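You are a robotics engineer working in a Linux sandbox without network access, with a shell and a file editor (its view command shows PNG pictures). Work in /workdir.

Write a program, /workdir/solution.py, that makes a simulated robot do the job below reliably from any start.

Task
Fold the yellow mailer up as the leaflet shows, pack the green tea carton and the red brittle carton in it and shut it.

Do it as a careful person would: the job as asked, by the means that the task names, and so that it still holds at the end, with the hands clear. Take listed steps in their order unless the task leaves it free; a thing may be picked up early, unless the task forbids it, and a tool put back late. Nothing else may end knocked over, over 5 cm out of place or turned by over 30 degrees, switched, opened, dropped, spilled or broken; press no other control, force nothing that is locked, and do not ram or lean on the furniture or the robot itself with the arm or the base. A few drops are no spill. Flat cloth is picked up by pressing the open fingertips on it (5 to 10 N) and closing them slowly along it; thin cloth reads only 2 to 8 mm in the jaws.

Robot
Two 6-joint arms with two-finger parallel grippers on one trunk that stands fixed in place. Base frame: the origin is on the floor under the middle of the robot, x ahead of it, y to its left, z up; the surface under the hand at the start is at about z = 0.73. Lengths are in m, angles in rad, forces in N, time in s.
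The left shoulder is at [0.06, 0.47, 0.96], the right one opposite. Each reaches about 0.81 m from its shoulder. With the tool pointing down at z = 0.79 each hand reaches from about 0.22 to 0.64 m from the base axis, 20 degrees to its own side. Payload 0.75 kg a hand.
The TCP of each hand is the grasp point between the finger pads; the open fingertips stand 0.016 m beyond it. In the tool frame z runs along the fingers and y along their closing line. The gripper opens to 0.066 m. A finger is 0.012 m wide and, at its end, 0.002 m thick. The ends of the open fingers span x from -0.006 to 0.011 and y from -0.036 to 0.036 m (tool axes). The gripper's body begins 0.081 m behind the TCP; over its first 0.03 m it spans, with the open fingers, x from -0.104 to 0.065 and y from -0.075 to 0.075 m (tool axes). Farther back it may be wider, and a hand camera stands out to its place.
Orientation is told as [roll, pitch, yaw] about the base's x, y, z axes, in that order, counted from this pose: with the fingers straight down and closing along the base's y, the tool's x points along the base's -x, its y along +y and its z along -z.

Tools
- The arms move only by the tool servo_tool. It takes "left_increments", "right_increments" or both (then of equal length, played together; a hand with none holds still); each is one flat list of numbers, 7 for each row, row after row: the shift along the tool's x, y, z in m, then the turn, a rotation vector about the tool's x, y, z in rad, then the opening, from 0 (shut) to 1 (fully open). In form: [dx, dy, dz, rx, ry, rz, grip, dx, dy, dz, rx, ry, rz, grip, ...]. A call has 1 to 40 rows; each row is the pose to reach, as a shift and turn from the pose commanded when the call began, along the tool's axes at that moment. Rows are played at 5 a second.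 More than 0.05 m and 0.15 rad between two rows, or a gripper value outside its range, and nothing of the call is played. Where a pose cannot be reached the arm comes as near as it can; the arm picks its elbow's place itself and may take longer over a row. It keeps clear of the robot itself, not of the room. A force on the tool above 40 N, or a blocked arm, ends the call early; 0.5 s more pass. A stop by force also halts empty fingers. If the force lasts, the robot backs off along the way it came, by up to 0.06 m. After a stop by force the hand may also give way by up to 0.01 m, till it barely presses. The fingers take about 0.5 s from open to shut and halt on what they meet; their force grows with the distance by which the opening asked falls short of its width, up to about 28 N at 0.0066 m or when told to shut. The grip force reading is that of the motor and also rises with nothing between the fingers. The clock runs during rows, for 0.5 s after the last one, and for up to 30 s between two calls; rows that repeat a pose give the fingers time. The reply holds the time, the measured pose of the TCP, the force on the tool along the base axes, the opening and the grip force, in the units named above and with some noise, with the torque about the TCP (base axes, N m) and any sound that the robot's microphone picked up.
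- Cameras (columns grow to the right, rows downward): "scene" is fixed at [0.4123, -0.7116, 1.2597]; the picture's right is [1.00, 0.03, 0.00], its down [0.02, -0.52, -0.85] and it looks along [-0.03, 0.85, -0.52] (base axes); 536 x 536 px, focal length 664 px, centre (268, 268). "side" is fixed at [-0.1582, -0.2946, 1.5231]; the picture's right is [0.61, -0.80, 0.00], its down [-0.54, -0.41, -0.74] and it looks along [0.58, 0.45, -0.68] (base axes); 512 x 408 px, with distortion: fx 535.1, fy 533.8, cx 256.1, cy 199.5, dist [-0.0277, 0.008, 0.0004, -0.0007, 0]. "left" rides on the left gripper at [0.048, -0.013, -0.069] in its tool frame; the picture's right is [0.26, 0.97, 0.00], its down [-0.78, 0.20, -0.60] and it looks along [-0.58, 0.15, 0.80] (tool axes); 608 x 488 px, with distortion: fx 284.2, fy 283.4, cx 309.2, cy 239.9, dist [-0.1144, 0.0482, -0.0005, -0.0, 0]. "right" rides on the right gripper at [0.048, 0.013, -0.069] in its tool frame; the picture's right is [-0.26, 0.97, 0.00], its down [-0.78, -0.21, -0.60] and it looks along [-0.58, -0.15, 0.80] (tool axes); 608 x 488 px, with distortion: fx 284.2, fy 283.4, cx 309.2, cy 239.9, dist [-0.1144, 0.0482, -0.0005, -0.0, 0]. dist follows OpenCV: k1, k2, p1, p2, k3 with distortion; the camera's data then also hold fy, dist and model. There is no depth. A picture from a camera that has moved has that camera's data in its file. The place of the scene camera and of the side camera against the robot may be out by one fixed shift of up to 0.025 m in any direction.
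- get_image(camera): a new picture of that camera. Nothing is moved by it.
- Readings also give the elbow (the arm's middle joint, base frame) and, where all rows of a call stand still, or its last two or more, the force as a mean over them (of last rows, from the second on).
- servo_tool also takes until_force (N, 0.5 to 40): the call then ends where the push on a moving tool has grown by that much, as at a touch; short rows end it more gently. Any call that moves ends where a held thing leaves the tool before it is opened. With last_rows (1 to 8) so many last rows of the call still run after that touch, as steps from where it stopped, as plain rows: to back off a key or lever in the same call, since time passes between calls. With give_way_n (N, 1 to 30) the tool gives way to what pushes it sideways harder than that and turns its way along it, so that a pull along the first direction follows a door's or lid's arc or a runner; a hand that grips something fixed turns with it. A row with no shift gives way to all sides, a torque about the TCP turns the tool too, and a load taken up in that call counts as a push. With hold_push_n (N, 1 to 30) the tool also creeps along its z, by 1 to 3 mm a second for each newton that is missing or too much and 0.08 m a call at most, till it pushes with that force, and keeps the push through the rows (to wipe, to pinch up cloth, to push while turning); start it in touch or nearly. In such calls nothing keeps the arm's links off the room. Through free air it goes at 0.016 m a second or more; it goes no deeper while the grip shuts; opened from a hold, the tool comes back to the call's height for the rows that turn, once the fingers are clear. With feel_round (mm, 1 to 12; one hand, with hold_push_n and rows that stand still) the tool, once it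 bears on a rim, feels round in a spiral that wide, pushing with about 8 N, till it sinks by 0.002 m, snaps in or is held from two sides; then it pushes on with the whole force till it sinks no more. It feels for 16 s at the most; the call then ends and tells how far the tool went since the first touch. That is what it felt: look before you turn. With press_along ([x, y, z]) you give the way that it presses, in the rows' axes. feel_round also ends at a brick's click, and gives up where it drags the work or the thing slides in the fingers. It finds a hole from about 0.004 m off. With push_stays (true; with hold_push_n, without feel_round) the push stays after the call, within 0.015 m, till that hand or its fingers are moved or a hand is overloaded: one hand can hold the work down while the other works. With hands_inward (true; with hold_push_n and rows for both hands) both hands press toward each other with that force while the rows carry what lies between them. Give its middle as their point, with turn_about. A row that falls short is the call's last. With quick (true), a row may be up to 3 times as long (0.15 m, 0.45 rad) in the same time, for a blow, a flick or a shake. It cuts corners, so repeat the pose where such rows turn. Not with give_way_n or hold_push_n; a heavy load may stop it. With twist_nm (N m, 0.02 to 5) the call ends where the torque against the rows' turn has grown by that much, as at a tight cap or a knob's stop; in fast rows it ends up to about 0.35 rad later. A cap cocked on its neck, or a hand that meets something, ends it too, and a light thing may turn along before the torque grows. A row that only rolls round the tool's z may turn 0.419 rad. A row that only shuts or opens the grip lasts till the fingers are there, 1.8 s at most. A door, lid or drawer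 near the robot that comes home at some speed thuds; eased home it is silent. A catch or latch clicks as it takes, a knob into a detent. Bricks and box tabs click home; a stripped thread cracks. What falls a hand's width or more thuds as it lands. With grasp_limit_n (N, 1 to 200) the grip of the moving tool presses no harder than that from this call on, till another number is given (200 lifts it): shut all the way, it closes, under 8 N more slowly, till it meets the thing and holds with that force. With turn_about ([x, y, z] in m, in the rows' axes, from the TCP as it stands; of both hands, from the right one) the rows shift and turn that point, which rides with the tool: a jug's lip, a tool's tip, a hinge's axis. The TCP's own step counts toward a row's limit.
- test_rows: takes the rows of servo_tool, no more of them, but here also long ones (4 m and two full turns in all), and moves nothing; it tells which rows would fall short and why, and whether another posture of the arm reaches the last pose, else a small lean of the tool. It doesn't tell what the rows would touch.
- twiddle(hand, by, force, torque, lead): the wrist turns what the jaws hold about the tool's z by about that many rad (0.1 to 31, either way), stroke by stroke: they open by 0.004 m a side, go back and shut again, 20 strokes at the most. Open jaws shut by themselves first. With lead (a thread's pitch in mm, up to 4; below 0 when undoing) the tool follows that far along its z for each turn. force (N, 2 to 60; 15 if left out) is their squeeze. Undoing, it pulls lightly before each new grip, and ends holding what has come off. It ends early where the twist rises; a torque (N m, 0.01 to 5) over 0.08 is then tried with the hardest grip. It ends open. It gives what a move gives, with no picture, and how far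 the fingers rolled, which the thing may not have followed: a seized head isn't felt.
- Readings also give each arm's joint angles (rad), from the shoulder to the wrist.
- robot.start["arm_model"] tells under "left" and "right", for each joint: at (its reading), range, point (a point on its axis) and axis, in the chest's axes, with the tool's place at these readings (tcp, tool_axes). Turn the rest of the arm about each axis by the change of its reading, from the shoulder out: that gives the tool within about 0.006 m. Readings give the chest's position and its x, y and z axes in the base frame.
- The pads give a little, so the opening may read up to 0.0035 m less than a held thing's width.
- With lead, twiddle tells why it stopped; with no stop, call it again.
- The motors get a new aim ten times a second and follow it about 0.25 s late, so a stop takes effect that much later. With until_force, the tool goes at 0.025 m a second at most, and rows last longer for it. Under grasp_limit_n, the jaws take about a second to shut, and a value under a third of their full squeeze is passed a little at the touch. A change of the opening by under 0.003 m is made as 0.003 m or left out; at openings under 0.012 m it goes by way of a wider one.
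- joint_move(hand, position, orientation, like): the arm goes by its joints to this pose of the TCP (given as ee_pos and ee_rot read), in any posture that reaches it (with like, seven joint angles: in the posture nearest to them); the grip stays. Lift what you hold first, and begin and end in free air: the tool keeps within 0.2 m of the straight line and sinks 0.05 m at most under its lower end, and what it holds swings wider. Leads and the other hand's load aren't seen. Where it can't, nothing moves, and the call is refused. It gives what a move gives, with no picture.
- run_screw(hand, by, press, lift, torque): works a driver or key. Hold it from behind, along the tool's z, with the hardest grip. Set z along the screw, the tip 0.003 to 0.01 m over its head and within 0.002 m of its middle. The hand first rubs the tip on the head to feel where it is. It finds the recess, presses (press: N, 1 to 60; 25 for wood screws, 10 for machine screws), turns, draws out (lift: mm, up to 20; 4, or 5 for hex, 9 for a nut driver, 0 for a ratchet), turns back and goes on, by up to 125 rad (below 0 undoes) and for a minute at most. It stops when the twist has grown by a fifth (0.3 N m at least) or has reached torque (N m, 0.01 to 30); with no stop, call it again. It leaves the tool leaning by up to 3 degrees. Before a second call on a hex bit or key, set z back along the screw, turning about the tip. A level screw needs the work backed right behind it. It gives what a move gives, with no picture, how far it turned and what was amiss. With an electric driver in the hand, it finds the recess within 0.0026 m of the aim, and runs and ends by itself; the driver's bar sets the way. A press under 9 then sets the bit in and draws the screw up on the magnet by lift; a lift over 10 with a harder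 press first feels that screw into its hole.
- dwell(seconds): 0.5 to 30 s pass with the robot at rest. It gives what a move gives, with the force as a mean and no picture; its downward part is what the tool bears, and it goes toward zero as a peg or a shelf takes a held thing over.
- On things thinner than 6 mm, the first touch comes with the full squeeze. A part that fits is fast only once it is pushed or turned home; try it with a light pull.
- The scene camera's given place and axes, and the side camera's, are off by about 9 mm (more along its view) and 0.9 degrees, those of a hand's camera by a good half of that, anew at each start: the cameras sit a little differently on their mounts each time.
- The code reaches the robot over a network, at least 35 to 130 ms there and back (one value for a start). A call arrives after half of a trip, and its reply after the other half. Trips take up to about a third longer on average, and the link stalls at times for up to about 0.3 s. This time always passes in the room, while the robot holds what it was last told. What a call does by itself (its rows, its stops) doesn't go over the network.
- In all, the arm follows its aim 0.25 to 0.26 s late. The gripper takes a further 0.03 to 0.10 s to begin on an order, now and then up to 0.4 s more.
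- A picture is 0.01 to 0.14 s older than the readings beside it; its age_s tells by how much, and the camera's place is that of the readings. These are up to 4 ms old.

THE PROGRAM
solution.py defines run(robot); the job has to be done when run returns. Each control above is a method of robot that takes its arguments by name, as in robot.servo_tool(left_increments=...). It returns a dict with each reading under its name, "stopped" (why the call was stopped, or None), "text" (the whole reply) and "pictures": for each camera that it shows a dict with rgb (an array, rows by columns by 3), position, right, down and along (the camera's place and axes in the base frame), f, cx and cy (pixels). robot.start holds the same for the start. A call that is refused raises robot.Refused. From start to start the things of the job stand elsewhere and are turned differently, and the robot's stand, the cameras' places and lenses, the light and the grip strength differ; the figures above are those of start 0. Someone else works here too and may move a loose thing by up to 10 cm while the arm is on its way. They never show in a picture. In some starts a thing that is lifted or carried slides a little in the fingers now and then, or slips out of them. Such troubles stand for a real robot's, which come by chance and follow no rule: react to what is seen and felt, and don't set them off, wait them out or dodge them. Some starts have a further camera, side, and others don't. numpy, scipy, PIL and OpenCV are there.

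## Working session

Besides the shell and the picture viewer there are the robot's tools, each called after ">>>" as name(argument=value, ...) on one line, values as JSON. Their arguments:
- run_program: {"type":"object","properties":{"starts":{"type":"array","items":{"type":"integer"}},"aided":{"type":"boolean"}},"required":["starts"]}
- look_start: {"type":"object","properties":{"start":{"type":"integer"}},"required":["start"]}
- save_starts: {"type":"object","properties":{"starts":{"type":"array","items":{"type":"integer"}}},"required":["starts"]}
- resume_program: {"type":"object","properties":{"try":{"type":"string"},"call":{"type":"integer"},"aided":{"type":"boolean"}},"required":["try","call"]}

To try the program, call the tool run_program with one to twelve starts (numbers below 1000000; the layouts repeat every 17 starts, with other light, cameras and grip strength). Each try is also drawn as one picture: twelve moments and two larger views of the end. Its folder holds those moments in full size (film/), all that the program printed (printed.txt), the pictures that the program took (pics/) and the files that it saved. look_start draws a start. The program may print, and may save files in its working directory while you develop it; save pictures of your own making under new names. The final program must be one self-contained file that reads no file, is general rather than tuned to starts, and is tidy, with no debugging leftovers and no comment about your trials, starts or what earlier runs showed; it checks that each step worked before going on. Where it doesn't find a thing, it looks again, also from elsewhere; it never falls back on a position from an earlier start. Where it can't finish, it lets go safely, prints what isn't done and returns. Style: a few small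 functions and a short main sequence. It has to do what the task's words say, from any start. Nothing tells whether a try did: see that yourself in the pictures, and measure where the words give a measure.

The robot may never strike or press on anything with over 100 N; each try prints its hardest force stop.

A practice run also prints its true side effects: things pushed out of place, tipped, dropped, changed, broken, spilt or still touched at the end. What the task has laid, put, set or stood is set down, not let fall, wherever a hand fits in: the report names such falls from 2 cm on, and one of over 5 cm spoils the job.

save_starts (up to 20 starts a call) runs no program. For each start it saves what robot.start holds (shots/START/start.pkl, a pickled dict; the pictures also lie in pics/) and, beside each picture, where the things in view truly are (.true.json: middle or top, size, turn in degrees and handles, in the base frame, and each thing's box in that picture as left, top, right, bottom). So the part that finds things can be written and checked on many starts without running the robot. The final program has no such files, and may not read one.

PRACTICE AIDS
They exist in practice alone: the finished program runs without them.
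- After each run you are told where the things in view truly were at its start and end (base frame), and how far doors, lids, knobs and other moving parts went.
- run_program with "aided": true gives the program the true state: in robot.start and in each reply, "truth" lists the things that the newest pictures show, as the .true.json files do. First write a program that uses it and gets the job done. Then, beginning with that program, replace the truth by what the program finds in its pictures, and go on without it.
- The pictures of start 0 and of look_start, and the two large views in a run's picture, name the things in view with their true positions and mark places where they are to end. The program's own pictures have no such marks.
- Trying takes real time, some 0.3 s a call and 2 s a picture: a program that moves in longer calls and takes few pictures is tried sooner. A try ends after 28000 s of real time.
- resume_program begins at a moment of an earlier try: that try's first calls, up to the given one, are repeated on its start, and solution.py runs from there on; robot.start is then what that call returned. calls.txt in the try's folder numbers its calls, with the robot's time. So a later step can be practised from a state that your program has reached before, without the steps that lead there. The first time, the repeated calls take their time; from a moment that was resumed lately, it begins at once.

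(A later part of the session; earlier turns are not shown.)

>>> run_program(starts=[51,52,54,56,58,59,61,62,63,65,66,67], aided=true)

```text
start 51: the program ran to its end; ended at 907 s after 527 calls; force stops 0; side effects: none; picture: runs/054_start51/film.png
truly, at the start (base frame, m): yellow mailer middle [0.307, 0.149, 0.731], turned -114.0 degrees; green tea carton middle [0.305, 0.492, 0.739], turned 93.0 degrees; yellow mailer inside top [0.311, 0.147, 0.733], turned -114.0 degrees; red brittle carton middle [0.423, -0.198, 0.738], turned 137.0 degrees; yellow mailer right back ear middle [0.341, 0.008, 0.731], turned to 0.0 degrees (shut 90.0, open 0.0); yellow mailer right lid wing middle [0.426, -0.02, 0.731], turned to 0.0 degrees (shut 90.0, open 0.0); yellow mailer right outer wall middle [0.256, 0.033, 0.731], turned to -0.0 degrees (shut 90.0, open 0.0); yellow mailer right wall top middle [0.242, 0.001, 0.731], turned to 0.0 degrees (shut 90.0, open 0.0); yellow mailer right inner wall middle [0.227, -0.032, 0.731], turned to 0.0 degrees (shut 90.0, open 0.0); yellow mailer back wall middle [0.388, 0.113, 0.731], turned to -0.0 degrees (shut 90.0, open 0.0); yellow mailer left inner wall middle [0.386, 0.329, 0.731], turned to 0.0 degrees (shut 90.0, open 0.0); yellow mailer lid middle [0.468, 0.078, 0.731], turned to -0.0 degrees (shut 90.0, open 0.0); yellow mailer left wall top middle [0.372, 0.297, 0.731], turned to 0.0 degrees (shut 90.0, open 0.0); yellow mailer left outer wall middle [0.358, 0.264, 0.731], turned to -0.0 degrees (shut 90.0, open 0.0); yellow mailer left front ear middle [0.273, 0.289, 0.731], turned to -0.0 degrees (shut 90.0, open 0.0); yellow mailer tuck flap middle [0.545, 0.044, 0.731], turned to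 -0.0 degrees (shut 90.0, open 0.0)
truly, at the end (base frame, m): yellow mailer middle [0.384, 0.026, 0.731], turned -90.0 degrees; green tea carton middle [0.377, 0.034, 0.742], turned -91.0 degrees; yellow mailer inside top [0.388, 0.026, 0.733], turned -90.0 degrees; red brittle carton middle [0.37, 0.036, 0.76], turned -90.0 degrees; yellow mailer right lid wing middle [0.442, -0.08, 0.852], turned to 0.0 degrees (shut 90.0, open 0.0); yellow mailer right wall top middle [0.384, -0.064, 0.797], turned to 87.4 degrees (shut 90.0, open 0.0); yellow mailer tuck flap middle [0.443, 0.026, 0.935], turned to 0.0 degrees (shut 90.0, open 0.0); yellow mailer right front ear middle [0.352, -0.064, 0.763], turned to 89.5 degrees (shut 90.0, open 0.0); yellow mailer right outer wall middle [0.384, -0.067, 0.764], turned to 89.6 degrees (shut 90.0, open 0.0); yellow mailer right inner wall middle [0.384, -0.06, 0.765], turned to 91.9 degrees (shut 90.0, open 0.0); yellow mailer lid middle [0.442, 0.026, 0.851], turned to -0.4 degrees (shut 90.0, open 0.0); yellow mailer right back ear middle [0.416, -0.064, 0.763], turned to 89.5 degrees (shut 90.0, open 0.0); yellow mailer left lid wing middle [0.441, 0.132, 0.852], turned to 1.7 degrees (shut 90.0, open 0.0); yellow mailer front wall middle [0.327, 0.026, 0.764], turned to 89.5 degrees (shut 90.0, open 0.0); yellow mailer back wall middle [0.441, 0.026, 0.764], turned to 89.5 degrees (shut 90.0, open 0.0); yellow mailer left wall top middle [0.384, 0.116, 0.797], turned to 87.6 degrees (shut 90.0, open 0.0)
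truly, parts that move: yellow mailer right back ear turns from 90 (shut) to 0 (open) degrees: 0 at the start, -9.4 to 157.4 on the way, 89.5 at the end; yellow mailer right lid wing turns from 90 (shut) to 0 (open) degrees: 0 at the start, 0 to 0 on the way, 0 at the end; yellow mailer right outer wall turns from 90 (shut) to 0 (open) degrees: -0 at the start, -0 to 90.4 on the way, 89.6 at the end; yellow mailer right wall top turns from 90 (shut) to 0 (open) degrees: 0 at the start, -0.4 to 88.2 on the way, 87.4 at the end; yellow mailer right inner wall turns from 90 (shut) to 0 (open) degrees: 0 at the start, 0 to 110.7 on the way, 91.9 at the end; yellow mailer back wall turns from 90 (shut) to 0 (open) degrees: -0 at the start, -0 to 140.7 on the way, 89.5 at the end; yellow mailer left inner wall turns from 90 (shut) to 0 (open) degrees: 0 at the start, -0.1 to 110.9 on the way, 91.7 at the end; yellow mailer lid turns from 90 (shut) to 0 (open) degrees: -0 at the start, -5.2 to 1.3 on the way, -0.4 at the end

start 52: the program ran to its end; ended at 660 s after 359 calls; force stops 0; side effects: none; picture: runs/054_start52/film.png
truly, at the start (base frame, m): yellow mailer middle [0.33, 0.088, 0.731], turned -81.0 degrees; green tea carton middle [0.539, 0.328, 0.739], turned 161.0 degrees; yellow mailer inside top [0.334, 0.088, 0.733], turned -81.0 degrees; red brittle carton middle [0.558, -0.118, 0.738], turned 147.0 degrees; yellow mailer left inner wall middle [0.299, 0.282, 0.731], turned to 0.0 degrees (shut 90.0, open 0.0); green tea mat middle [0.377, -0.715, 0.732], turned -90.0 degrees; yellow mailer left wall top middle [0.305, 0.248, 0.731], turned to 0.0 degrees (shut 90.0, open 0.0); yellow mailer left back ear middle [0.399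, 0.215, 0.731], turned to 0.0 degrees (shut 90.0, open 0.0); yellow mailer left outer wall middle [0.31, 0.212, 0.731], turned to -0.0 degrees (shut 90.0, open 0.0); yellow mailer left lid wing middle [0.488, 0.22, 0.731], turned to -0.0 degrees (shut 90.0, open 0.0); banded mug middle [0.389, -0.416, 0.77], turned 177.0 degrees; yellow mailer left front ear middle [0.225, 0.187, 0.731], turned to -0.0 degrees (shut 90.0, open 0.0); banded cup middle [0.282, -0.417, 0.762], turned 177.0 degrees; yellow mailer back wall middle [0.418, 0.102, 0.731], turned to -0.0 degrees (shut 90.0, open 0.0); tea setting leaflet middle [0.673, -0.695, 0.863], turned -90.0 degrees; small mesh pot middle [0.515, -0.435, 0.774], turned 180.0 degrees
truly, at the end (base frame, m): yellow mailer middle [0.389, 0.061, 0.731], turned -89.0 degrees; green tea carton middle [0.387, 0.501, 0.739], turned 180.0 degrees; yellow mailer inside top [0.393, 0.061, 0.733], turned -89.0 degrees; red brittle carton middle [0.334, -0.116, 0.738], turned -90.0 degrees; yellow mailer right lid wing middle [0.448, -0.044, 0.852], turned to -0.0 degrees (shut 90.0, open 0.0); yellow mailer right wall top middle [0.39, -0.029, 0.797], turned to 89.7 degrees (shut 90.0, open 0.0); yellow mailer left lid wing middle [0.443, 0.168, 0.852], turned to 2.2 degrees (shut 90.0, open 0.0); yellow mailer right outer wall middle [0.391, -0.032, 0.764], turned to 89.6 degrees (shut 90.0, open 0.0); yellow mailer right inner wall middle [0.39, -0.025, 0.765], turned to 89.6 degrees (shut 90.0, open 0.0); yellow mailer tuck flap middle [0.446, 0.062, 0.935], turned to 0.0 degrees (shut 90.0, open 0.0); yellow mailer right back ear middle [0.422, -0.028, 0.763], turned to 89.5 degrees (shut 90.0, open 0.0); yellow mailer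 left wall top middle [0.387, 0.151, 0.797], turned to 89.1 degrees (shut 90.0, open 0.0); yellow mailer lid middle [0.446, 0.062, 0.851], turned to 0.3 degrees (shut 90.0, open 0.0); yellow mailer left outer wall middle [0.387, 0.155, 0.764], turned to 89.6 degrees (shut 90.0, open 0.0); yellow mailer left inner wall middle [0.387, 0.148, 0.765], turned to 90.3 degrees (shut 90.0, open 0.0); yellow mailer left back ear middle [0.419, 0.152, 0.763], turned to 89.6 degrees (shut 90.0, open 0.0)
truly, parts that move: yellow mailer left inner wall turns from 90 (shut) to 0 (open) degrees: 0 at the start, 0 to 109.2 on the way, 90.3 at the end; yellow mailer left wall top turns from 90 (shut) to 0 (open) degrees: 0 at the start, 0 to 89.6 on the way, 89.1 at the end; yellow mailer left back ear turns from 90 (shut) to 0 (open) degrees: 0 at the start, -10 to 160.9 on the way, 89.6 at the end; yellow mailer left outer wall turns from 90 (shut) to 0 (open) degrees: -0 at the start, -0.4 to 90.4 on the way, 89.6 at the end; yellow mailer left lid wing turns from 90 (shut) to 0 (open) degrees: -0 at the start, -23.6 to 42.6 on the way, 2.2 at the end; yellow mailer left front ear turns from 90 (shut) to 0 (open) degrees: -0 at the start, -40.1 to 150.4 on the way, 89.5 at the end; yellow mailer back wall turns from 90 (shut) to 0 (open) degrees: -0 at the start, -0 to 141 on the way, 89.5 at the end; yellow mailer right outer wall turns from 90 (shut) to 0 (open) degrees: -0 at the start, -0 to 90.4 on the way, 89.6 at the end

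start 54: the program ran to its end; ended at 862 s after 539 calls; force stops 0; side effects: none; picture: runs/054_start54/film.png
truly, at the start (base frame, m): yellow mailer middle [0.303, 0.122, 0.731], turned -88.0 degrees; green tea carton middle [0.513, 0.45, 0.739], turned 78.0 degrees; yellow mailer inside top [0.307, 0.122, 0.733], turned -88.0 degrees; red brittle carton middle [0.407, -0.177, 0.738], turned 84.0 degrees; yellow mailer right wall top middle [0.308, -0.04, 0.731], turned to 0.0 degrees (shut 90.0, open 0.0); yellow mailer right inner wall middle [0.309, -0.075, 0.731], turned to 0.0 degrees (shut 90.0, open 0.0); yellow mailer right outer wall middle [0.307, -0.004, 0.731], turned to -0.0 degrees (shut 90.0, open 0.0); yellow mailer right front ear middle [0.219, 0.005, 0.731], turned to -0.0 degrees (shut 90.0, open 0.0); yellow mailer right back ear middle [0.394, 0.01, 0.731], turned to 0.0 degrees (shut 90.0, open 0.0); yellow mailer left back ear middle [0.387, 0.24, 0.731], turned to 0.0 degrees (shut 90.0, open 0.0); yellow mailer left wall top middle [0.298, 0.284, 0.731], turned to 0.0 degrees (shut 90.0, open 0.0); yellow mailer left outer wall middle [0.299, 0.248, 0.731], turned to -0.0 degrees (shut 90.0, open 0.0); yellow mailer left inner wall middle [0.296, 0.319, 0.731], turned to 0.0 degrees (shut 90.0, open 0.0); yellow mailer left lid wing middle [0.476, 0.234, 0.731], turned to -0.0 degrees (shut 90.0, open 0.0); yellow mailer front wall middle [0.214, 0.119, 0.731], turned to 0.0 degrees (shut 90.0, open 0.0); yellow mailer left front ear middle [0.211, 0.234, 0.731], turned to -0.0 degrees (shut 90.0, open 0.0)
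truly, at the end (base frame, m): yellow mailer middle [0.39, 0.027, 0.731], turned -89.0 degrees; green tea carton middle [0.387, 0.025, 0.742], turned -89.0 degrees; yellow mailer inside top [0.394, 0.027, 0.733], turned -89.0 degrees; red brittle carton middle [0.376, 0.037, 0.76], turned -90.0 degrees; yellow mailer right lid wing middle [0.449, -0.079, 0.852], turned to 0.0 degrees (shut 90.0, open 0.0); yellow mailer right wall top middle [0.391, -0.063, 0.797], turned to 89.1 degrees (shut 90.0, open 0.0); yellow mailer tuck flap middle [0.448, 0.028, 0.935], turned to 0.0 degrees (shut 90.0, open 0.0); yellow mailer right front ear middle [0.36, -0.064, 0.763], turned to 89.5 degrees (shut 90.0, open 0.0); yellow mailer right outer wall middle [0.391, -0.067, 0.764], turned to 89.6 degrees (shut 90.0, open 0.0); yellow mailer right inner wall middle [0.391, -0.059, 0.765], turned to 90.2 degrees (shut 90.0, open 0.0); yellow mailer lid middle [0.448, 0.028, 0.851], turned to -0.2 degrees (shut 90.0, open 0.0); yellow mailer right back ear middle [0.423, -0.063, 0.763], turned to 89.5 degrees (shut 90.0, open 0.0); yellow mailer front wall middle [0.334, 0.026, 0.764], turned to 89.5 degrees (shut 90.0, open 0.0); yellow mailer left lid wing middle [0.446, 0.134, 0.852], turned to 2.0 degrees (shut 90.0, open 0.0); yellow mailer back wall middle [0.447, 0.028, 0.764], turned to 89.7 degrees (shut 90.0, open 0.0); yellow mailer left wall top middle [0.389, 0.117, 0.797], turned to 88.1 degrees (shut 90.0, open 0.0)
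truly, parts that move: yellow mailer right wall top turns from 90 (shut) to 0 (open) degrees: 0 at the start, -0.5 to 90.1 on the way, 89.1 at the end; yellow mailer right inner wall turns from 90 (shut) to 0 (open) degrees: 0 at the start, 0 to 107.4 on the way, 90.2 at the end; yellow mailer right outer wall turns from 90 (shut) to 0 (open) degrees: -0 at the start, -0 to 90.4 on the way, 89.6 at the end; yellow mailer right front ear turns from 90 (shut) to 0 (open) degrees: -0 at the start, -33.4 to 145.7 on the way, 89.5 at the end; yellow mailer right back ear turns from 90 (shut) to 0 (open) degrees: 0 at the start, -10.3 to 157.5 on the way, 89.5 at the end; yellow mailer left back ear turns from 90 (shut) to 0 (open) degrees: 0 at the start, -10.3 to 160.1 on the way, 89.5 at the end; yellow mailer left wall top turns from 90 (shut) to 0 (open) degrees: 0 at the start, 0 to 89.1 on the way, 88.1 at the end; yellow mailer left outer wall turns from 90 (shut) to 0 (open) degrees: -0 at the start, -0.4 to 90.4 on the way, 89.6 at the end

start 56: the program ran to its end; ended at 602 s after 333 calls; force stops 1, the hardest at 60 N; side effects: none; picture: runs/054_start56/film.png
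truly, at the start (base frame, m): yellow mailer middle [0.274, 0.15, 0.731], turned -122.0 degrees; green tea carton middle [0.24, 0.523, 0.739], turned 169.0 degrees; yellow mailer inside top [0.278, 0.148, 0.733], turned -122.0 degrees; red brittle carton middle [0.299, -0.122, 0.738], turned 178.0 degrees; yellow mailer right back ear middle [0.287, 0.006, 0.731], turned to 0.0 degrees (shut 90.0, open 0.0); yellow mailer right outer wall middle [0.207, 0.043, 0.731], turned to -0.0 degrees (shut 90.0, open 0.0); yellow mailer right wall top middle [0.188, 0.013, 0.731], turned to 0.0 degrees (shut 90.0, open 0.0); yellow mailer back wall middle [0.35, 0.102, 0.731], turned to -0.0 degrees (shut 90.0, open 0.0); yellow mailer right lid wing middle [0.368, -0.034, 0.731], turned to 0.0 degrees (shut 90.0, open 0.0); yellow mailer right inner wall middle [0.17, -0.017, 0.731], turned to 0.0 degrees (shut 90.0, open 0.0); yellow mailer lid middle [0.424, 0.056, 0.731], turned to -0.0 degrees (shut 90.0, open 0.0); yellow mailer right front ear middle [0.139, 0.099, 0.731], turned to -0.0 degrees (shut 90.0, open 0.0); yellow mailer front wall middle [0.199, 0.197, 0.731], turned to 0.0 degrees (shut 90.0, open 0.0); yellow mailer tuck flap middle [0.495, 0.011, 0.731], turned to -0.0 degrees (shut 90.0, open 0.0); yellow mailer left back ear middle [0.41, 0.201, 0.731], turned to 0.0 degrees (shut 90.0, open 0.0); yellow mailer left inner wall middle [0.379, 0.317, 0.731], turned to 0.0 degrees (shut 90.0, open 0.0)
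truly, at the end (base frame, m): yellow mailer middle [0.425, 0.117, 0.782], turned -90.0 degrees; green tea carton middle [0.394, 0.499, 0.739], turned 178.0 degrees; yellow mailer inside top [0.428, 0.117, 0.779], turned -90.0 degrees; red brittle carton middle [0.331, -0.117, 0.738], turned -89.0 degrees; yellow mailer left front ear middle [0.44, 0.207, 0.824], turned to 89.5 degrees (shut 90.0, open 0.0); yellow mailer left outer wall middle [0.454, 0.211, 0.796], turned to 89.6 degrees (shut 90.0, open 0.0); yellow mailer left inner wall middle [0.454, 0.204, 0.796], turned to 90.5 degrees (shut 90.0, open 0.0); yellow mailer left wall top middle [0.484, 0.208, 0.809], turned to 88.9 degrees (shut 90.0, open 0.0); banded mug middle [0.339, -0.274, 0.77], turned -174.0 degrees; yellow mailer right outer wall middle [0.455, 0.024, 0.796], turned to 89.6 degrees (shut 90.0, open 0.0); yellow mailer left back ear middle [0.466, 0.207, 0.766], turned to 89.5 degrees (shut 90.0, open 0.0); yellow mailer front wall middle [0.431, 0.117, 0.847], turned to 90.2 degrees (shut 90.0, open 0.0); yellow mailer right wall top middle [0.485, 0.027, 0.809], turned to 90.0 degrees (shut 90.0, open 0.0); yellow mailer right back ear middle [0.467, 0.027, 0.766], turned to 89.5 degrees (shut 90.0, open 0.0); banded cup middle [0.232, -0.274, 0.762], turned -174.0 degrees; brass spoon middle [0.44, -0.27, 0.744], turned -90.0 degrees
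truly, parts that move: yellow mailer right back ear turns from 90 (shut) to 0 (open) degrees: 0 at the start, -9.3 to 156.1 on the way, 89.5 at the end; yellow mailer right outer wall turns from 90 (shut) to 0 (open) degrees: -0 at the start, -0 to 90.4 on the way, 89.6 at the end; yellow mailer right wall top turns from 90 (shut) to 0 (open) degrees: 0 at the start, -0.5 to 90 on the way, 90 at the end; yellow mailer back wall turns from 90 (shut) to 0 (open) degrees: -0 at the start, -0 to 140.7 on the way, 89.4 at the end; yellow mailer right lid wing turns from 90 (shut) to 0 (open) degrees: 0 at the start, -1.3 to 0 on the way, -1.3 at the end; yellow mailer right inner wall turns from 90 (shut) to 0 (open) degrees: 0 at the start, 0 to 109.1 on the way, 89.4 at the end; yellow mailer lid turns from 90 (shut) to 0 (open) degrees: -0 at the start, -2.9 to 1.7 on the way, 1.7 at the end; yellow mailer right front ear turns from 90 (shut) to 0 (open) degrees: -0 at the start, -35.8 to 146.5 on the way, 89.5 at the end

start 58: the program ran to its end; ended at 926 s after 543 calls; force stops 0; side effects: none; picture: runs/054_start58/film.png
truly, at the start (base frame, m): yellow mailer middle [0.402, 0.142, 0.731], turned -75.0 degrees; green tea carton middle [0.455, 0.462, 0.739], turned 60.0 degrees; yellow mailer inside top [0.406, 0.143, 0.733], turned -75.0 degrees; red brittle carton middle [0.383, -0.189, 0.738], turned -31.0 degrees; yellow mailer right front ear middle [0.348, 0.008, 0.731], turned to -0.0 degrees (shut 90.0, open 0.0); yellow mailer front wall middle [0.317, 0.118, 0.731], turned to 0.0 degrees (shut 90.0, open 0.0); yellow mailer right outer wall middle [0.436, 0.02, 0.731], turned to -0.0 degrees (shut 90.0, open 0.0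); yellow mailer right wall top middle [0.445, -0.014, 0.731], turned to 0.0 degrees (shut 90.0, open 0.0); yellow mailer right inner wall middle [0.455, -0.048, 0.731], turned to 0.0 degrees (shut 90.0, open 0.0); yellow mailer left front ear middle [0.287, 0.229, 0.731], turned to -0.0 degrees (shut 90.0, open 0.0); yellow mailer right back ear middle [0.517, 0.054, 0.731], turned to 0.0 degrees (shut 90.0, open 0.0); yellow mailer left wall top middle [0.359, 0.298, 0.731], turned to 0.0 degrees (shut 90.0, open 0.0); yellow mailer left inner wall middle [0.35, 0.332, 0.731], turned to 0.0 degrees (shut 90.0, open 0.0); yellow mailer left outer wall middle [0.369, 0.263, 0.731], turned to -0.0 degrees (shut 90.0, open 0.0); yellow mailer back wall middle [0.488, 0.165, 0.731], turned to -0.0 degrees (shut 90.0, open 0.0); yellow mailer left back ear middle [0.456, 0.276, 0.731], turned to 0.0 degrees (shut 90.0, open 0.0)
truly, at the end (base frame, m): yellow mailer middle [0.383, 0.027, 0.731], turned -90.0 degrees; green tea carton middle [0.381, 0.027, 0.742], turned -90.0 degrees; yellow mailer inside top [0.387, 0.027, 0.733], turned -90.0 degrees; red brittle carton middle [0.37, 0.033, 0.76], turned 90.0 degrees; yellow mailer right lid wing middle [0.44, -0.079, 0.852], turned to -0.0 degrees (shut 90.0, open 0.0); yellow mailer right wall top middle [0.383, -0.063, 0.797], turned to 88.3 degrees (shut 90.0, open 0.0); yellow mailer tuck flap middle [0.442, 0.027, 0.935], turned to 0.0 degrees (shut 90.0, open 0.0); yellow mailer right outer wall middle [0.383, -0.066, 0.764], turned to 89.6 degrees (shut 90.0, open 0.0); yellow mailer right front ear middle [0.351, -0.062, 0.763], turned to 89.5 degrees (shut 90.0, open 0.0); yellow mailer right inner wall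 middle [0.383, -0.059, 0.765], turned to 91.1 degrees (shut 90.0, open 0.0); yellow mailer lid middle [0.441, 0.027, 0.851], turned to -0.2 degrees (shut 90.0, open 0.0); yellow mailer right back ear middle [0.414, -0.063, 0.763], turned to 89.5 degrees (shut 90.0, open 0.0); yellow mailer left lid wing middle [0.441, 0.133, 0.852], turned to 1.3 degrees (shut 90.0, open 0.0); yellow mailer front wall middle [0.327, 0.028, 0.764], turned to 89.5 degrees (shut 90.0, open 0.0); yellow mailer back wall middle [0.44, 0.027, 0.764], turned to 89.5 degrees (shut 90.0, open 0.0); yellow mailer left wall top middle [0.384, 0.118, 0.797], turned to 88.1 degrees (shut 90.0, open 0.0)
truly, parts that move: yellow mailer right front ear turns from 90 (shut) to 0 (open) degrees: -0 at the start, -30.2 to 150.5 on the way, 89.5 at the end; yellow mailer front wall turns from 90 (shut) to 0 (open) degrees: 0 at the start, 0 to 147.7 on the way, 89.5 at the end; yellow mailer right outer wall turns from 90 (shut) to 0 (open) degrees: -0 at the start, -0 to 90.4 on the way, 89.6 at the end; yellow mailer right wall top turns from 90 (shut) to 0 (open) degrees: 0 at the start, -0.5 to 89.1 on the way, 88.3 at the end; yellow mailer right inner wall turns from 90 (shut) to 0 (open) degrees: 0 at the start, 0 to 108.3 on the way, 91.1 at the end; yellow mailer left front ear turns from 90 (shut) to 0 (open) degrees: -0 at the start, -30.2 to 152.3 on the way, 89.5 at the end; yellow mailer right back ear turns from 90 (shut) to 0 (open) degrees: 0 at the start, -4.6 to 159 on the way, 89.5 at the end; yellow mailer left wall top turns from 90 (shut) to 0 (open) degrees: 0 at the start, 0 to 88.9 on the way, 88.1 at the end

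start 59: the program ran to its end; ended at 809 s after 453 calls; force stops 0; side effects: none; picture: runs/054_start59/film.png
truly, at the start (base frame, m): yellow mailer middle [0.325, 0.131, 0.731], turned -118.0 degrees; green tea carton middle [0.439, 0.429, 0.739], turned 14.0 degrees; yellow mailer inside top [0.329, 0.129, 0.733], turned -118.0 degrees; red brittle carton middle [0.325, -0.198, 0.738], turned 170.0 degrees; yellow mailer right back ear middle [0.35, -0.012, 0.731], turned to 0.0 degrees (shut 90.0, open 0.0); yellow mailer right lid wing middle [0.433, -0.045, 0.731], turned to 0.0 degrees (shut 90.0, open 0.0); yellow mailer right wall top middle [0.25, -0.013, 0.731], turned to 0.0 degrees (shut 90.0, open 0.0); yellow mailer right outer wall middle [0.267, 0.019, 0.731], turned to -0.0 degrees (shut 90.0, open 0.0); yellow mailer right inner wall middle [0.234, -0.044, 0.731], turned to 0.0 degrees (shut 90.0, open 0.0); yellow mailer back wall middle [0.404, 0.089, 0.731], turned to -0.0 degrees (shut 90.0, open 0.0); yellow mailer lid middle [0.482, 0.049, 0.731], turned to -0.0 degrees (shut 90.0, open 0.0); yellow mailer right front ear middle [0.194, 0.07, 0.731], turned to -0.0 degrees (shut 90.0, open 0.0); yellow mailer tuck flap middle [0.556, 0.01, 0.731], turned to -0.0 degrees (shut 90.0, open 0.0); yellow mailer left inner wall middle [0.417, 0.305, 0.731], turned to 0.0 degrees (shut 90.0, open 0.0); yellow mailer front wall middle [0.247, 0.172, 0.731], turned to 0.0 degrees (shut 90.0, open 0.0); yellow mailer left wall top middle [0.401, 0.274, 0.731], turned to 0.0 degrees (shut 90.0, open 0.0)
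truly, at the end (base frame, m): yellow mailer middle [0.382, 0.024, 0.731], turned -90.0 degrees; green tea carton middle [0.379, 0.025, 0.742], turned 92.0 degrees; yellow mailer inside top [0.386, 0.024, 0.733], turned -90.0 degrees; red brittle carton middle [0.369, 0.029, 0.76], turned -90.0 degrees; yellow mailer right lid wing middle [0.441, -0.082, 0.852], turned to 0.0 degrees (shut 90.0, open 0.0); yellow mailer right wall top middle [0.383, -0.066, 0.797], turned to 89.8 degrees (shut 90.0, open 0.0); yellow mailer tuck flap middle [0.441, 0.024, 0.935], turned to 0.0 degrees (shut 90.0, open 0.0); yellow mailer right front ear middle [0.351, -0.067, 0.763], turned to 89.5 degrees (shut 90.0, open 0.0); yellow mailer right outer wall middle [0.383, -0.07, 0.764], turned to 89.6 degrees (shut 90.0, open 0.0); yellow mailer right inner wall middle [0.383, -0.063, 0.765], turned to 89.6 degrees (shut 90.0, open 0.0); yellow mailer right back ear middle [0.415, -0.066, 0.763], turned to 89.5 degrees (shut 90.0, open 0.0); yellow mailer lid middle [0.44, 0.024, 0.851], turned to -0.3 degrees (shut 90.0, open 0.0); yellow mailer left lid wing middle [0.439, 0.13, 0.852], turned to 1.3 degrees (shut 90.0, open 0.0); yellow mailer front wall middle [0.326, 0.023, 0.764], turned to 89.5 degrees (shut 90.0, open 0.0); yellow mailer back wall middle [0.439, 0.024, 0.764], turned to 89.5 degrees (shut 90.0, open 0.0); yellow mailer left wall top middle [0.382, 0.114, 0.797], turned to 87.6 degrees (shut 90.0, open 0.0)
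truly, parts that move: yellow mailer right back ear turns from 90 (shut) to 0 (open) degrees: 0 at the start, -9.3 to 156.7 on the way, 89.5 at the end; yellow mailer right lid wing turns from 90 (shut) to 0 (open) degrees: 0 at the start, 0 to 0 on the way, 0 at the end; yellow mailer right wall top turns from 90 (shut) to 0 (open) degrees: 0 at the start, -0.5 to 90.7 on the way, 89.8 at the end; yellow mailer right outer wall turns from 90 (shut) to 0 (open) degrees: -0 at the start, -0 to 90.4 on the way, 89.6 at the end; yellow mailer right inner wall turns from 90 (shut) to 0 (open) degrees: 0 at the start, 0 to 107.4 on the way, 89.6 at the end; yellow mailer back wall turns from 90 (shut) to 0 (open) degrees: -0 at the start, -0 to 140.7 on the way, 89.5 at the end; yellow mailer lid turns from 90 (shut) to 0 (open) degrees: -0 at the start, -6.3 to 1.2 on the way, -0.3 at the end; yellow mailer right front ear turns from 90 (shut) to 0 (open) degrees: -0 at the start, -38.5 to 147.1 on the way, 89.5 at the end

start 61: the program ran to its end; ended at 833 s after 484 calls; force stops 0; side effects: none; picture: runs/054_start61/film.png
truly, at the start (base frame, m): yellow mailer middle [0.296, 0.143, 0.731], turned -65.0 degrees; green tea carton middle [0.415, 0.476, 0.739], turned -19.0 degrees; yellow mailer inside top [0.299, 0.145, 0.733], turned -65.0 degrees; red brittle carton middle [0.532, -0.112, 0.738], turned 18.0 degrees; banded mug middle [0.389, -0.416, 0.77], turned 177.0 degrees; green tea mat middle [0.377, -0.715, 0.732], turned -90.0 degrees; small mesh pot middle [0.515, -0.435, 0.774], turned 180.0 degrees; banded cup middle [0.282, -0.417, 0.762], turned 177.0 degrees; yellow mailer left lid wing middle [0.412, 0.313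, 0.731], turned to -0.0 degrees (shut 90.0, open 0.0); yellow mailer left back ear middle [0.328, 0.284, 0.731], turned to 0.0 degrees (shut 90.0, open 0.0); cup tray middle [0.34, -0.37, 0.738], turned -90.0 degrees; tea setting leaflet middle [0.673, -0.695, 0.863], turned -90.0 degrees; banded mug middle [0.389, -0.325, 0.77], turned -174.0 degrees; yellow mailer left wall top middle [0.229, 0.291, 0.731], turned to 0.0 degrees (shut 90.0, open 0.0); yellow mailer left inner wall middle [0.214, 0.323, 0.731], turned to 0.0 degrees (shut 90.0, open 0.0); yellow mailer left outer wall middle [0.243, 0.258, 0.731], turned to -0.0 degrees (shut 90.0, open 0.0)
truly, at the end (base frame, m): yellow mailer middle [0.382, 0.018, 0.731], turned -90.0 degrees; green tea carton middle [0.379, 0.017, 0.742], turned -88.0 degrees; yellow mailer inside top [0.386, 0.018, 0.733], turned -90.0 degrees; red brittle carton middle [0.369, 0.021, 0.76], turned 91.0 degrees; yellow mailer right lid wing middle [0.44, -0.089, 0.852], turned to 0.0 degrees (shut 90.0, open 0.0); yellow mailer right wall top middle [0.382, -0.073, 0.797], turned to 88.6 degrees (shut 90.0, open 0.0); yellow mailer tuck flap middle [0.441, 0.018, 0.935], turned to 0.0 degrees (shut 90.0, open 0.0); yellow mailer right outer wall middle [0.382, -0.076, 0.764], turned to 89.6 degrees (shut 90.0, open 0.0); yellow mailer right inner wall middle [0.382, -0.069, 0.765], turned to 90.7 degrees (shut 90.0, open 0.0); yellow mailer lid middle [0.44, 0.018, 0.851], turned to -0.2 degrees (shut 90.0, open 0.0); yellow mailer right back ear middle [0.414, -0.073, 0.763], turned to 89.5 degrees (shut 90.0, open 0.0); yellow mailer left lid wing middle [0.44, 0.124, 0.852], turned to 0.9 degrees (shut 90.0, open 0.0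); yellow mailer front wall middle [0.326, 0.018, 0.764], turned to 89.5 degrees (shut 90.0, open 0.0); yellow mailer back wall middle [0.439, 0.018, 0.764], turned to 89.5 degrees (shut 90.0, open 0.0); yellow mailer left wall top middle [0.383, 0.108, 0.797], turned to 88.3 degrees (shut 90.0, open 0.0); banded mug middle [0.389, -0.325, 0.77], turned -174.0 degrees
truly, parts that move: yellow mailer left lid wing turns from 90 (shut) to 0 (open) degrees: -0 at the start, -24.2 to 39.5 on the way, 0.9 at the end; yellow mailer left back ear turns from 90 (shut) to 0 (open) degrees: 0 at the start, -1.1 to 160.5 on the way, 89.5 at the end; yellow mailer left wall top turns from 90 (shut) to 0 (open) degrees: 0 at the start, 0 to 89.1 on the way, 88.3 at the end; yellow mailer left inner wall turns from 90 (shut) to 0 (open) degrees: 0 at the start, 0 to 109.4 on the way, 91 at the end; yellow mailer left outer wall turns from 90 (shut) to 0 (open) degrees: -0 at the start, -0.6 to 90.4 on the way, 89.6 at the end; yellow mailer right wall top turns from 90 (shut) to 0 (open) degrees: 0 at the start, -0.5 to 89.5 on the way, 88.6 at the end; yellow mailer right inner wall turns from 90 (shut) to 0 (open) degrees: 0 at the start, 0 to 108.9 on the way, 90.7 at the end; yellow mailer right outer wall turns from 90 (shut) to 0 (open) degrees: -0 at the start, -0 to 90.4 on the way, 89.6 at the end

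start 62: the program ran to its end; ended at 703 s after 419 calls; force stops 0; side effects: none; picture: runs/054_start62/film.png
truly, at the start (base frame, m): yellow mailer middle [0.36, 0.16, 0.731], turned -87.0 degrees; green tea carton middle [0.399, 0.466, 0.739], turned -153.0 degrees; yellow mailer inside top [0.364, 0.16, 0.733], turned -87.0 degrees; red brittle carton middle [0.463, -0.096, 0.738], turned 91.0 degrees; yellow mailer left inner wall middle [0.35, 0.357, 0.731], turned to 0.0 degrees (shut 90.0, open 0.0); yellow mailer left wall top middle [0.352, 0.322, 0.731], turned to 0.0 degrees (shut 90.0, open 0.0); yellow mailer left outer wall middle [0.354, 0.286, 0.731], turned to -0.0 degrees (shut 90.0, open 0.0); yellow mailer left back ear middle [0.442, 0.279, 0.731], turned to 0.0 degrees (shut 90.0, open 0.0); yellow mailer left front ear middle [0.267, 0.27, 0.731], turned to -0.0 degrees (shut 90.0, open 0.0); yellow mailer right front ear middle [0.278, 0.041, 0.731], turned to -0.0 degrees (shut 90.0, open 0.0); yellow mailer right wall top middle [0.368, -0.002, 0.731], turned to 0.0 degrees (shut 90.0, open 0.0); yellow mailer right outer wall middle [0.366, 0.034, 0.731], turned to -0.0 degrees (shut 90.0, open 0.0); yellow mailer right inner wall middle [0.37, -0.037, 0.731], turned to 0.0 degrees (shut 90.0, open 0.0); yellow mailer left lid wing middle [0.531, 0.274, 0.731], turned to -0.0 degrees (shut 90.0, open 0.0); yellow mailer front wall middle [0.271, 0.155, 0.731], turned to 0.0 degrees (shut 90.0, open 0.0); yellow mailer right back ear middle [0.453, 0.049, 0.731], turned to 0.0 degrees (shut 90.0, open 0.0)
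truly, at the end (base frame, m): yellow mailer middle [0.389, 0.061, 0.731], turned -89.0 degrees; green tea carton middle [0.39, 0.5, 0.739], turned 180.0 degrees; yellow mailer inside top [0.393, 0.061, 0.733], turned -89.0 degrees; red brittle carton middle [0.335, -0.114, 0.738], turned 92.0 degrees; yellow mailer right lid wing middle [0.448, -0.044, 0.852], turned to 0.0 degrees (shut 90.0, open 0.0); yellow mailer right wall top middle [0.39, -0.029, 0.797], turned to 89.4 degrees (shut 90.0, open 0.0); yellow mailer right outer wall middle [0.39, -0.032, 0.764], turned to 89.6 degrees (shut 90.0, open 0.0); yellow mailer left lid wing middle [0.445, 0.168, 0.852], turned to 1.7 degrees (shut 90.0, open 0.0); yellow mailer right inner wall middle [0.39, -0.025, 0.765], turned to 90.0 degrees (shut 90.0, open 0.0); yellow mailer tuck flap middle [0.447, 0.062, 0.935], turned to 0.0 degrees (shut 90.0, open 0.0); yellow mailer right back ear middle [0.422, -0.028, 0.763], turned to 89.5 degrees (shut 90.0, open 0.0); yellow mailer lid middle [0.446, 0.062, 0.851], turned to 0.3 degrees (shut 90.0, open 0.0); yellow mailer left wall top middle [0.388, 0.152, 0.797], turned to 88.7 degrees (shut 90.0, open 0.0); yellow mailer left outer wall middle [0.388, 0.155, 0.764], turned to 89.6 degrees (shut 90.0, open 0.0); yellow mailer left front ear middle [0.357, 0.151, 0.763], turned to 89.5 degrees (shut 90.0, open 0.0); yellow mailer left inner wall middle [0.388, 0.148, 0.765], turned to 90.7 degrees (shut 90.0, open 0.0)
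truly, parts that move: yellow mailer left inner wall turns from 90 (shut) to 0 (open) degrees: 0 at the start, 0 to 110.1 on the way, 90.7 at the end; yellow mailer left wall top turns from 90 (shut) to 0 (open) degrees: 0 at the start, 0 to 89.3 on the way, 88.7 at the end; yellow mailer left outer wall turns from 90 (shut) to 0 (open) degrees: -0 at the start, -0.5 to 90.4 on the way, 89.6 at the end; yellow mailer left back ear turns from 90 (shut) to 0 (open) degrees: 0 at the start, -8.8 to 158.1 on the way, 89.5 at the end; yellow mailer left front ear turns from 90 (shut) to 0 (open) degrees: -0 at the start, -38.3 to 150.9 on the way, 89.5 at the end; yellow mailer right front ear turns from 90 (shut) to 0 (open) degrees: -0 at the start, -38.3 to 148.1 on the way, 89.5 at the end; yellow mailer right wall top turns from 90 (shut) to 0 (open) degrees: 0 at the start, -0.5 to 90 on the way, 89.4 at the end; yellow mailer right outer wall turns from 90 (shut) to 0 (open) degrees: -0 at the start, -0 to 90.4 on the way, 89.6 at the end

start 63: the program ran to its end; ended at 894 s after 558 calls; force stops 0; side effects: none; picture: runs/054_start63/film.png
truly, at the start (base frame, m): yellow mailer middle [0.421, 0.152, 0.731], turned -57.0 degrees; green tea carton middle [0.372, 0.458, 0.739], turned -3.0 degrees; yellow mailer inside top [0.425, 0.154, 0.733], turned -57.0 degrees; red brittle carton middle [0.379, -0.187, 0.738], turned 64.0 degrees; yellow mailer right front ear middle [0.41, 0.008, 0.731], turned to -0.0 degrees (shut 90.0, open 0.0); yellow mailer left wall top middle [0.333, 0.288, 0.731], turned to 0.0 degrees (shut 90.0, open 0.0); yellow mailer left outer wall middle [0.353, 0.258, 0.731], turned to -0.0 degrees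 (shut 90.0, open 0.0); yellow mailer left inner wall middle [0.314, 0.318, 0.731], turned to 0.0 degrees (shut 90.0, open 0.0); yellow mailer front wall middle [0.347, 0.104, 0.731], turned to 0.0 degrees (shut 90.0, open 0.0); yellow mailer left back ear middle [0.433, 0.296, 0.731], turned to 0.0 degrees (shut 90.0, open 0.0); yellow mailer left front ear middle [0.285, 0.201, 0.731], turned to -0.0 degrees (shut 90.0, open 0.0); yellow mailer right outer wall middle [0.49, 0.046, 0.731], turned to -0.0 degrees (shut 90.0, open 0.0); yellow mailer right wall top middle [0.509, 0.016, 0.731], turned to 0.0 degrees (shut 90.0, open 0.0); yellow mailer right inner wall middle [0.528, -0.013, 0.731], turned to 0.0 degrees (shut 90.0, open 0.0); yellow mailer left lid wing middle [0.512, 0.337, 0.731], turned to -0.0 degrees (shut 90.0, open 0.0); yellow mailer back wall middle [0.496, 0.201, 0.731], turned to -0.0 degrees (shut 90.0, open 0.0)
truly, at the end (base frame, m): yellow mailer middle [0.385, 0.023, 0.731], turned -90.0 degrees; green tea carton middle [0.38, 0.019, 0.742], turned -90.0 degrees; yellow mailer inside top [0.389, 0.023, 0.733], turned -90.0 degrees; red brittle carton middle [0.371, 0.029, 0.76], turned -89.0 degrees; yellow mailer right lid wing middle [0.442, -0.083, 0.852], turned to 0.0 degrees (shut 90.0, open 0.0); yellow mailer right wall top middle [0.385, -0.067, 0.797], turned to 89.5 degrees (shut 90.0, open 0.0); yellow mailer tuck flap middle [0.443, 0.023, 0.935], turned to 0.0 degrees (shut 90.0, open 0.0); yellow mailer right outer wall middle [0.385, -0.07, 0.764], turned to 89.6 degrees (shut 90.0, open 0.0); yellow mailer right inner wall middle [0.385, -0.063, 0.765], turned to 89.9 degrees (shut 90.0, open 0.0); yellow mailer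 right back ear middle [0.416, -0.067, 0.763], turned to 89.5 degrees (shut 90.0, open 0.0); yellow mailer lid middle [0.442, 0.023, 0.851], turned to -0.2 degrees (shut 90.0, open 0.0); yellow mailer left lid wing middle [0.441, 0.129, 0.852], turned to 3.0 degrees (shut 90.0, open 0.0); yellow mailer front wall middle [0.328, 0.024, 0.764], turned to 89.5 degrees (shut 90.0, open 0.0); yellow mailer back wall middle [0.442, 0.023, 0.764], turned to 89.6 degrees (shut 90.0, open 0.0); yellow mailer left wall top middle [0.385, 0.114, 0.797], turned to 87.8 degrees (shut 90.0, open 0.0); yellow mailer left outer wall middle [0.385, 0.117, 0.764], turned to 89.6 degrees (shut 90.0, open 0.0)
truly, parts that move: yellow mailer right front ear turns from 90 (shut) to 0 (open) degrees: -0 at the start, -31.4 to 149.3 on the way, 89.5 at the end; yellow mailer left wall top turns from 90 (shut) to 0 (open) degrees: 0 at the start, -0.2 to 88.6 on the way, 87.8 at the end; yellow mailer left outer wall turns from 90 (shut) to 0 (open) degrees: -0 at the start, -0.4 to 90.4 on the way, 89.6 at the end; yellow mailer left inner wall turns from 90 (shut) to 0 (open) degrees: 0 at the start, -0.3 to 108.8 on the way, 91.6 at the end; yellow mailer front wall turns from 90 (shut) to 0 (open) degrees: 0 at the start, -6.1 to 148 on the way, 89.5 at the end; yellow mailer left back ear turns from 90 (shut) to 0 (open) degrees: 0 at the start, -9 to 158.8 on the way, 89.5 at the end; yellow mailer left front ear turns from 90 (shut) to 0 (open) degrees: -0 at the start, -31.4 to 150.2 on the way, 89.5 at the end; yellow mailer right outer wall turns from 90 (shut) to 0 (open) degrees: -0 at the start, -0.2 to 90.4 on the way, 89.6 at the end

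start 65: the program ran to its end; ended at 687 s after 434 calls; force stops 0; side effects: none; picture: runs/054_start65/film.png
truly, at the start (base frame, m): yellow mailer middle [0.247, 0.186, 0.731], turned -84.0 degrees; green tea carton middle [0.479, 0.446, 0.739], turned 92.0 degrees; yellow mailer inside top [0.251, 0.187, 0.733], turned -84.0 degrees; red brittle carton middle [0.436, -0.113, 0.738], turned 25.0 degrees; yellow mailer right wall top middle [0.263, 0.025, 0.731], turned to 0.0 degrees (shut 90.0, open 0.0); yellow mailer right outer wall middle [0.26, 0.061, 0.731], turned to -0.0 degrees (shut 90.0, open 0.0); yellow mailer right inner wall middle [0.267, -0.01, 0.731], turned to 0.0 degrees (shut 90.0, open 0.0); yellow mailer right back ear middle [0.346, 0.08, 0.731], turned to 0.0 degrees (shut 90.0, open 0.0); yellow mailer right front ear middle [0.171, 0.063, 0.731], turned to -0.0 degrees (shut 90.0, open 0.0); yellow mailer right lid wing middle [0.434, 0.098, 0.731], turned to 0.0 degrees (shut 90.0, open 0.0); yellow mailer back wall middle [0.336, 0.195, 0.731], turned to -0.0 degrees (shut 90.0, open 0.0); yellow mailer front wall middle [0.159, 0.178, 0.731], turned to 0.0 degrees (shut 90.0, open 0.0); yellow mailer lid middle [0.423, 0.203, 0.731], turned to -0.0 degrees (shut 90.0, open 0.0); yellow mailer left inner wall middle [0.228, 0.382, 0.731], turned to 0.0 degrees (shut 90.0, open 0.0); yellow mailer left back ear middle [0.323, 0.309, 0.731], turned to 0.0 degrees (shut 90.0, open 0.0); yellow mailer left wall top middle [0.232, 0.347, 0.731], turned to 0.0 degrees (shut 90.0, open 0.0)
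truly, at the end (base frame, m): yellow mailer middle [0.383, 0.06, 0.731], turned -89.0 degrees; green tea carton middle [0.384, 0.501, 0.739], turned 0.0 degrees; yellow mailer inside top [0.387, 0.06, 0.733], turned -89.0 degrees; red brittle carton middle [0.33, -0.116, 0.738], turned 90.0 degrees; yellow mailer right lid wing middle [0.441, -0.045, 0.852], turned to 0.0 degrees (shut 90.0, open 0.0); yellow mailer right wall top middle [0.384, -0.03, 0.797], turned to 89.2 degrees (shut 90.0, open 0.0); yellow mailer right outer wall middle [0.384, -0.033, 0.764], turned to 89.6 degrees (shut 90.0, open 0.0); yellow mailer left lid wing middle [0.439, 0.167, 0.852], turned to 1.7 degrees (shut 90.0, open 0.0); yellow mailer right inner wall middle [0.384, -0.026, 0.765], turned to 90.1 degrees (shut 90.0, open 0.0); yellow mailer tuck flap middle [0.441, 0.061, 0.935], turned to 0.0 degrees (shut 90.0, open 0.0); yellow mailer right back ear middle [0.415, -0.03, 0.763], turned to 89.5 degrees (shut 90.0, open 0.0); yellow mailer lid middle [0.44, 0.061, 0.851], turned to 0.2 degrees (shut 90.0, open 0.0); yellow mailer left wall top middle [0.382, 0.15, 0.797], turned to 89.3 degrees (shut 90.0, open 0.0); banded mug middle [0.339, -0.274, 0.77], turned -174.0 degrees; yellow mailer left outer wall middle [0.382, 0.154, 0.764], turned to 89.6 degrees (shut 90.0, open 0.0); yellow mailer left inner wall middle [0.382, 0.147, 0.765], turned to 90.0 degrees (shut 90.0, open 0.0)
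truly, parts that move: yellow mailer right wall top turns from 90 (shut) to 0 (open) degrees: 0 at the start, -0.5 to 89.7 on the way, 89.2 at the end; yellow mailer right outer wall turns from 90 (shut) to 0 (open) degrees: -0 at the start, -0 to 90.4 on the way, 89.6 at the end; yellow mailer right inner wall turns from 90 (shut) to 0 (open) degrees: 0 at the start, 0 to 108 on the way, 90.1 at the end; yellow mailer right back ear turns from 90 (shut) to 0 (open) degrees: 0 at the start, -6.5 to 157.1 on the way, 89.5 at the end; yellow mailer right front ear turns from 90 (shut) to 0 (open) degrees: -0 at the start, -45.5 to 148.7 on the way, 89.5 at the end; yellow mailer right lid wing turns from 90 (shut) to 0 (open) degrees: 0 at the start, 0 to 0 on the way, 0 at the end; yellow mailer back wall turns from 90 (shut) to 0 (open) degrees: -0 at the start, -0 to 139 on the way, 89.5 at the end; yellow mailer front wall turns from 90 (shut) to 0 (open) degrees: 0 at the start, 0 to 151.5 on the way, 90.1 at the end

start 66: the program ran to its end; ended at 839 s after 521 calls; force stops 0; side effects: none; picture: runs/054_start66/film.png
truly, at the start (base frame, m): yellow mailer middle [0.307, 0.098, 0.731], turned -73.0 degrees; green tea carton middle [0.341, 0.451, 0.739], turned 115.0 degrees; yellow mailer inside top [0.311, 0.1, 0.733], turned -73.0 degrees; red brittle carton middle [0.55, -0.12, 0.738], turned 117.0 degrees; yellow mailer left lid wing middle [0.445, 0.252, 0.731], turned to -0.0 degrees (shut 90.0, open 0.0); yellow mailer right wall top middle [0.355, -0.056, 0.731], turned to 0.0 degrees (shut 90.0, open 0.0); yellow mailer right outer wall middle [0.344, -0.022, 0.731], turned to -0.0 degrees (shut 90.0, open 0.0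); yellow mailer right inner wall middle [0.365, -0.09, 0.731], turned to 0.0 degrees (shut 90.0, open 0.0); yellow mailer left back ear middle [0.357, 0.234, 0.731], turned to 0.0 degrees (shut 90.0, open 0.0); yellow mailer right front ear middle [0.257, -0.037, 0.731], turned to -0.0 degrees (shut 90.0, open 0.0); yellow mailer right back ear middle [0.425, 0.014, 0.731], turned to 0.0 degrees (shut 90.0, open 0.0); yellow mailer left wall top middle [0.259, 0.253, 0.731], turned to 0.0 degrees (shut 90.0, open 0.0); yellow mailer left inner wall middle [0.249, 0.287, 0.731], turned to 0.0 degrees (shut 90.0, open 0.0); yellow mailer left outer wall middle [0.27, 0.219, 0.731], turned to -0.0 degrees (shut 90.0, open 0.0); yellow mailer lid middle [0.476, 0.151, 0.731], turned to -0.0 degrees (shut 90.0, open 0.0); yellow mailer front wall middle [0.222, 0.072, 0.731], turned to 0.0 degrees (shut 90.0, open 0.0)
truly, at the end (base frame, m): yellow mailer middle [0.386, 0.03, 0.731], turned -89.0 degrees; green tea carton middle [0.381, 0.033, 0.742], turned -89.0 degrees; yellow mailer inside top [0.39, 0.03, 0.733], turned -89.0 degrees; red brittle carton middle [0.372, 0.037, 0.76], turned -89.0 degrees; yellow mailer right lid wing middle [0.445, -0.075, 0.852], turned to -0.0 degrees (shut 90.0, open 0.0); yellow mailer right wall top middle [0.388, -0.06, 0.797], turned to 89.3 degrees (shut 90.0, open 0.0); yellow mailer tuck flap middle [0.445, 0.031, 0.935], turned to 0.0 degrees (shut 90.0, open 0.0); yellow mailer right outer wall middle [0.388, -0.063, 0.764], turned to 89.6 degrees (shut 90.0, open 0.0); yellow mailer right inner wall middle [0.388, -0.056, 0.765], turned to 90.1 degrees (shut 90.0, open 0.0); yellow mailer lid middle [0.444, 0.031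, 0.851], turned to -0.2 degrees (shut 90.0, open 0.0); yellow mailer right back ear middle [0.419, -0.059, 0.763], turned to 89.5 degrees (shut 90.0, open 0.0); yellow mailer front wall middle [0.329, 0.029, 0.764], turned to 89.5 degrees (shut 90.0, open 0.0); yellow mailer left lid wing middle [0.44, 0.137, 0.852], turned to 3.1 degrees (shut 90.0, open 0.0); yellow mailer back wall middle [0.443, 0.031, 0.764], turned to 89.6 degrees (shut 90.0, open 0.0); yellow mailer left wall top middle [0.384, 0.121, 0.797], turned to 87.8 degrees (shut 90.0, open 0.0); banded mug middle [0.389, -0.325, 0.77], turned -174.0 degrees
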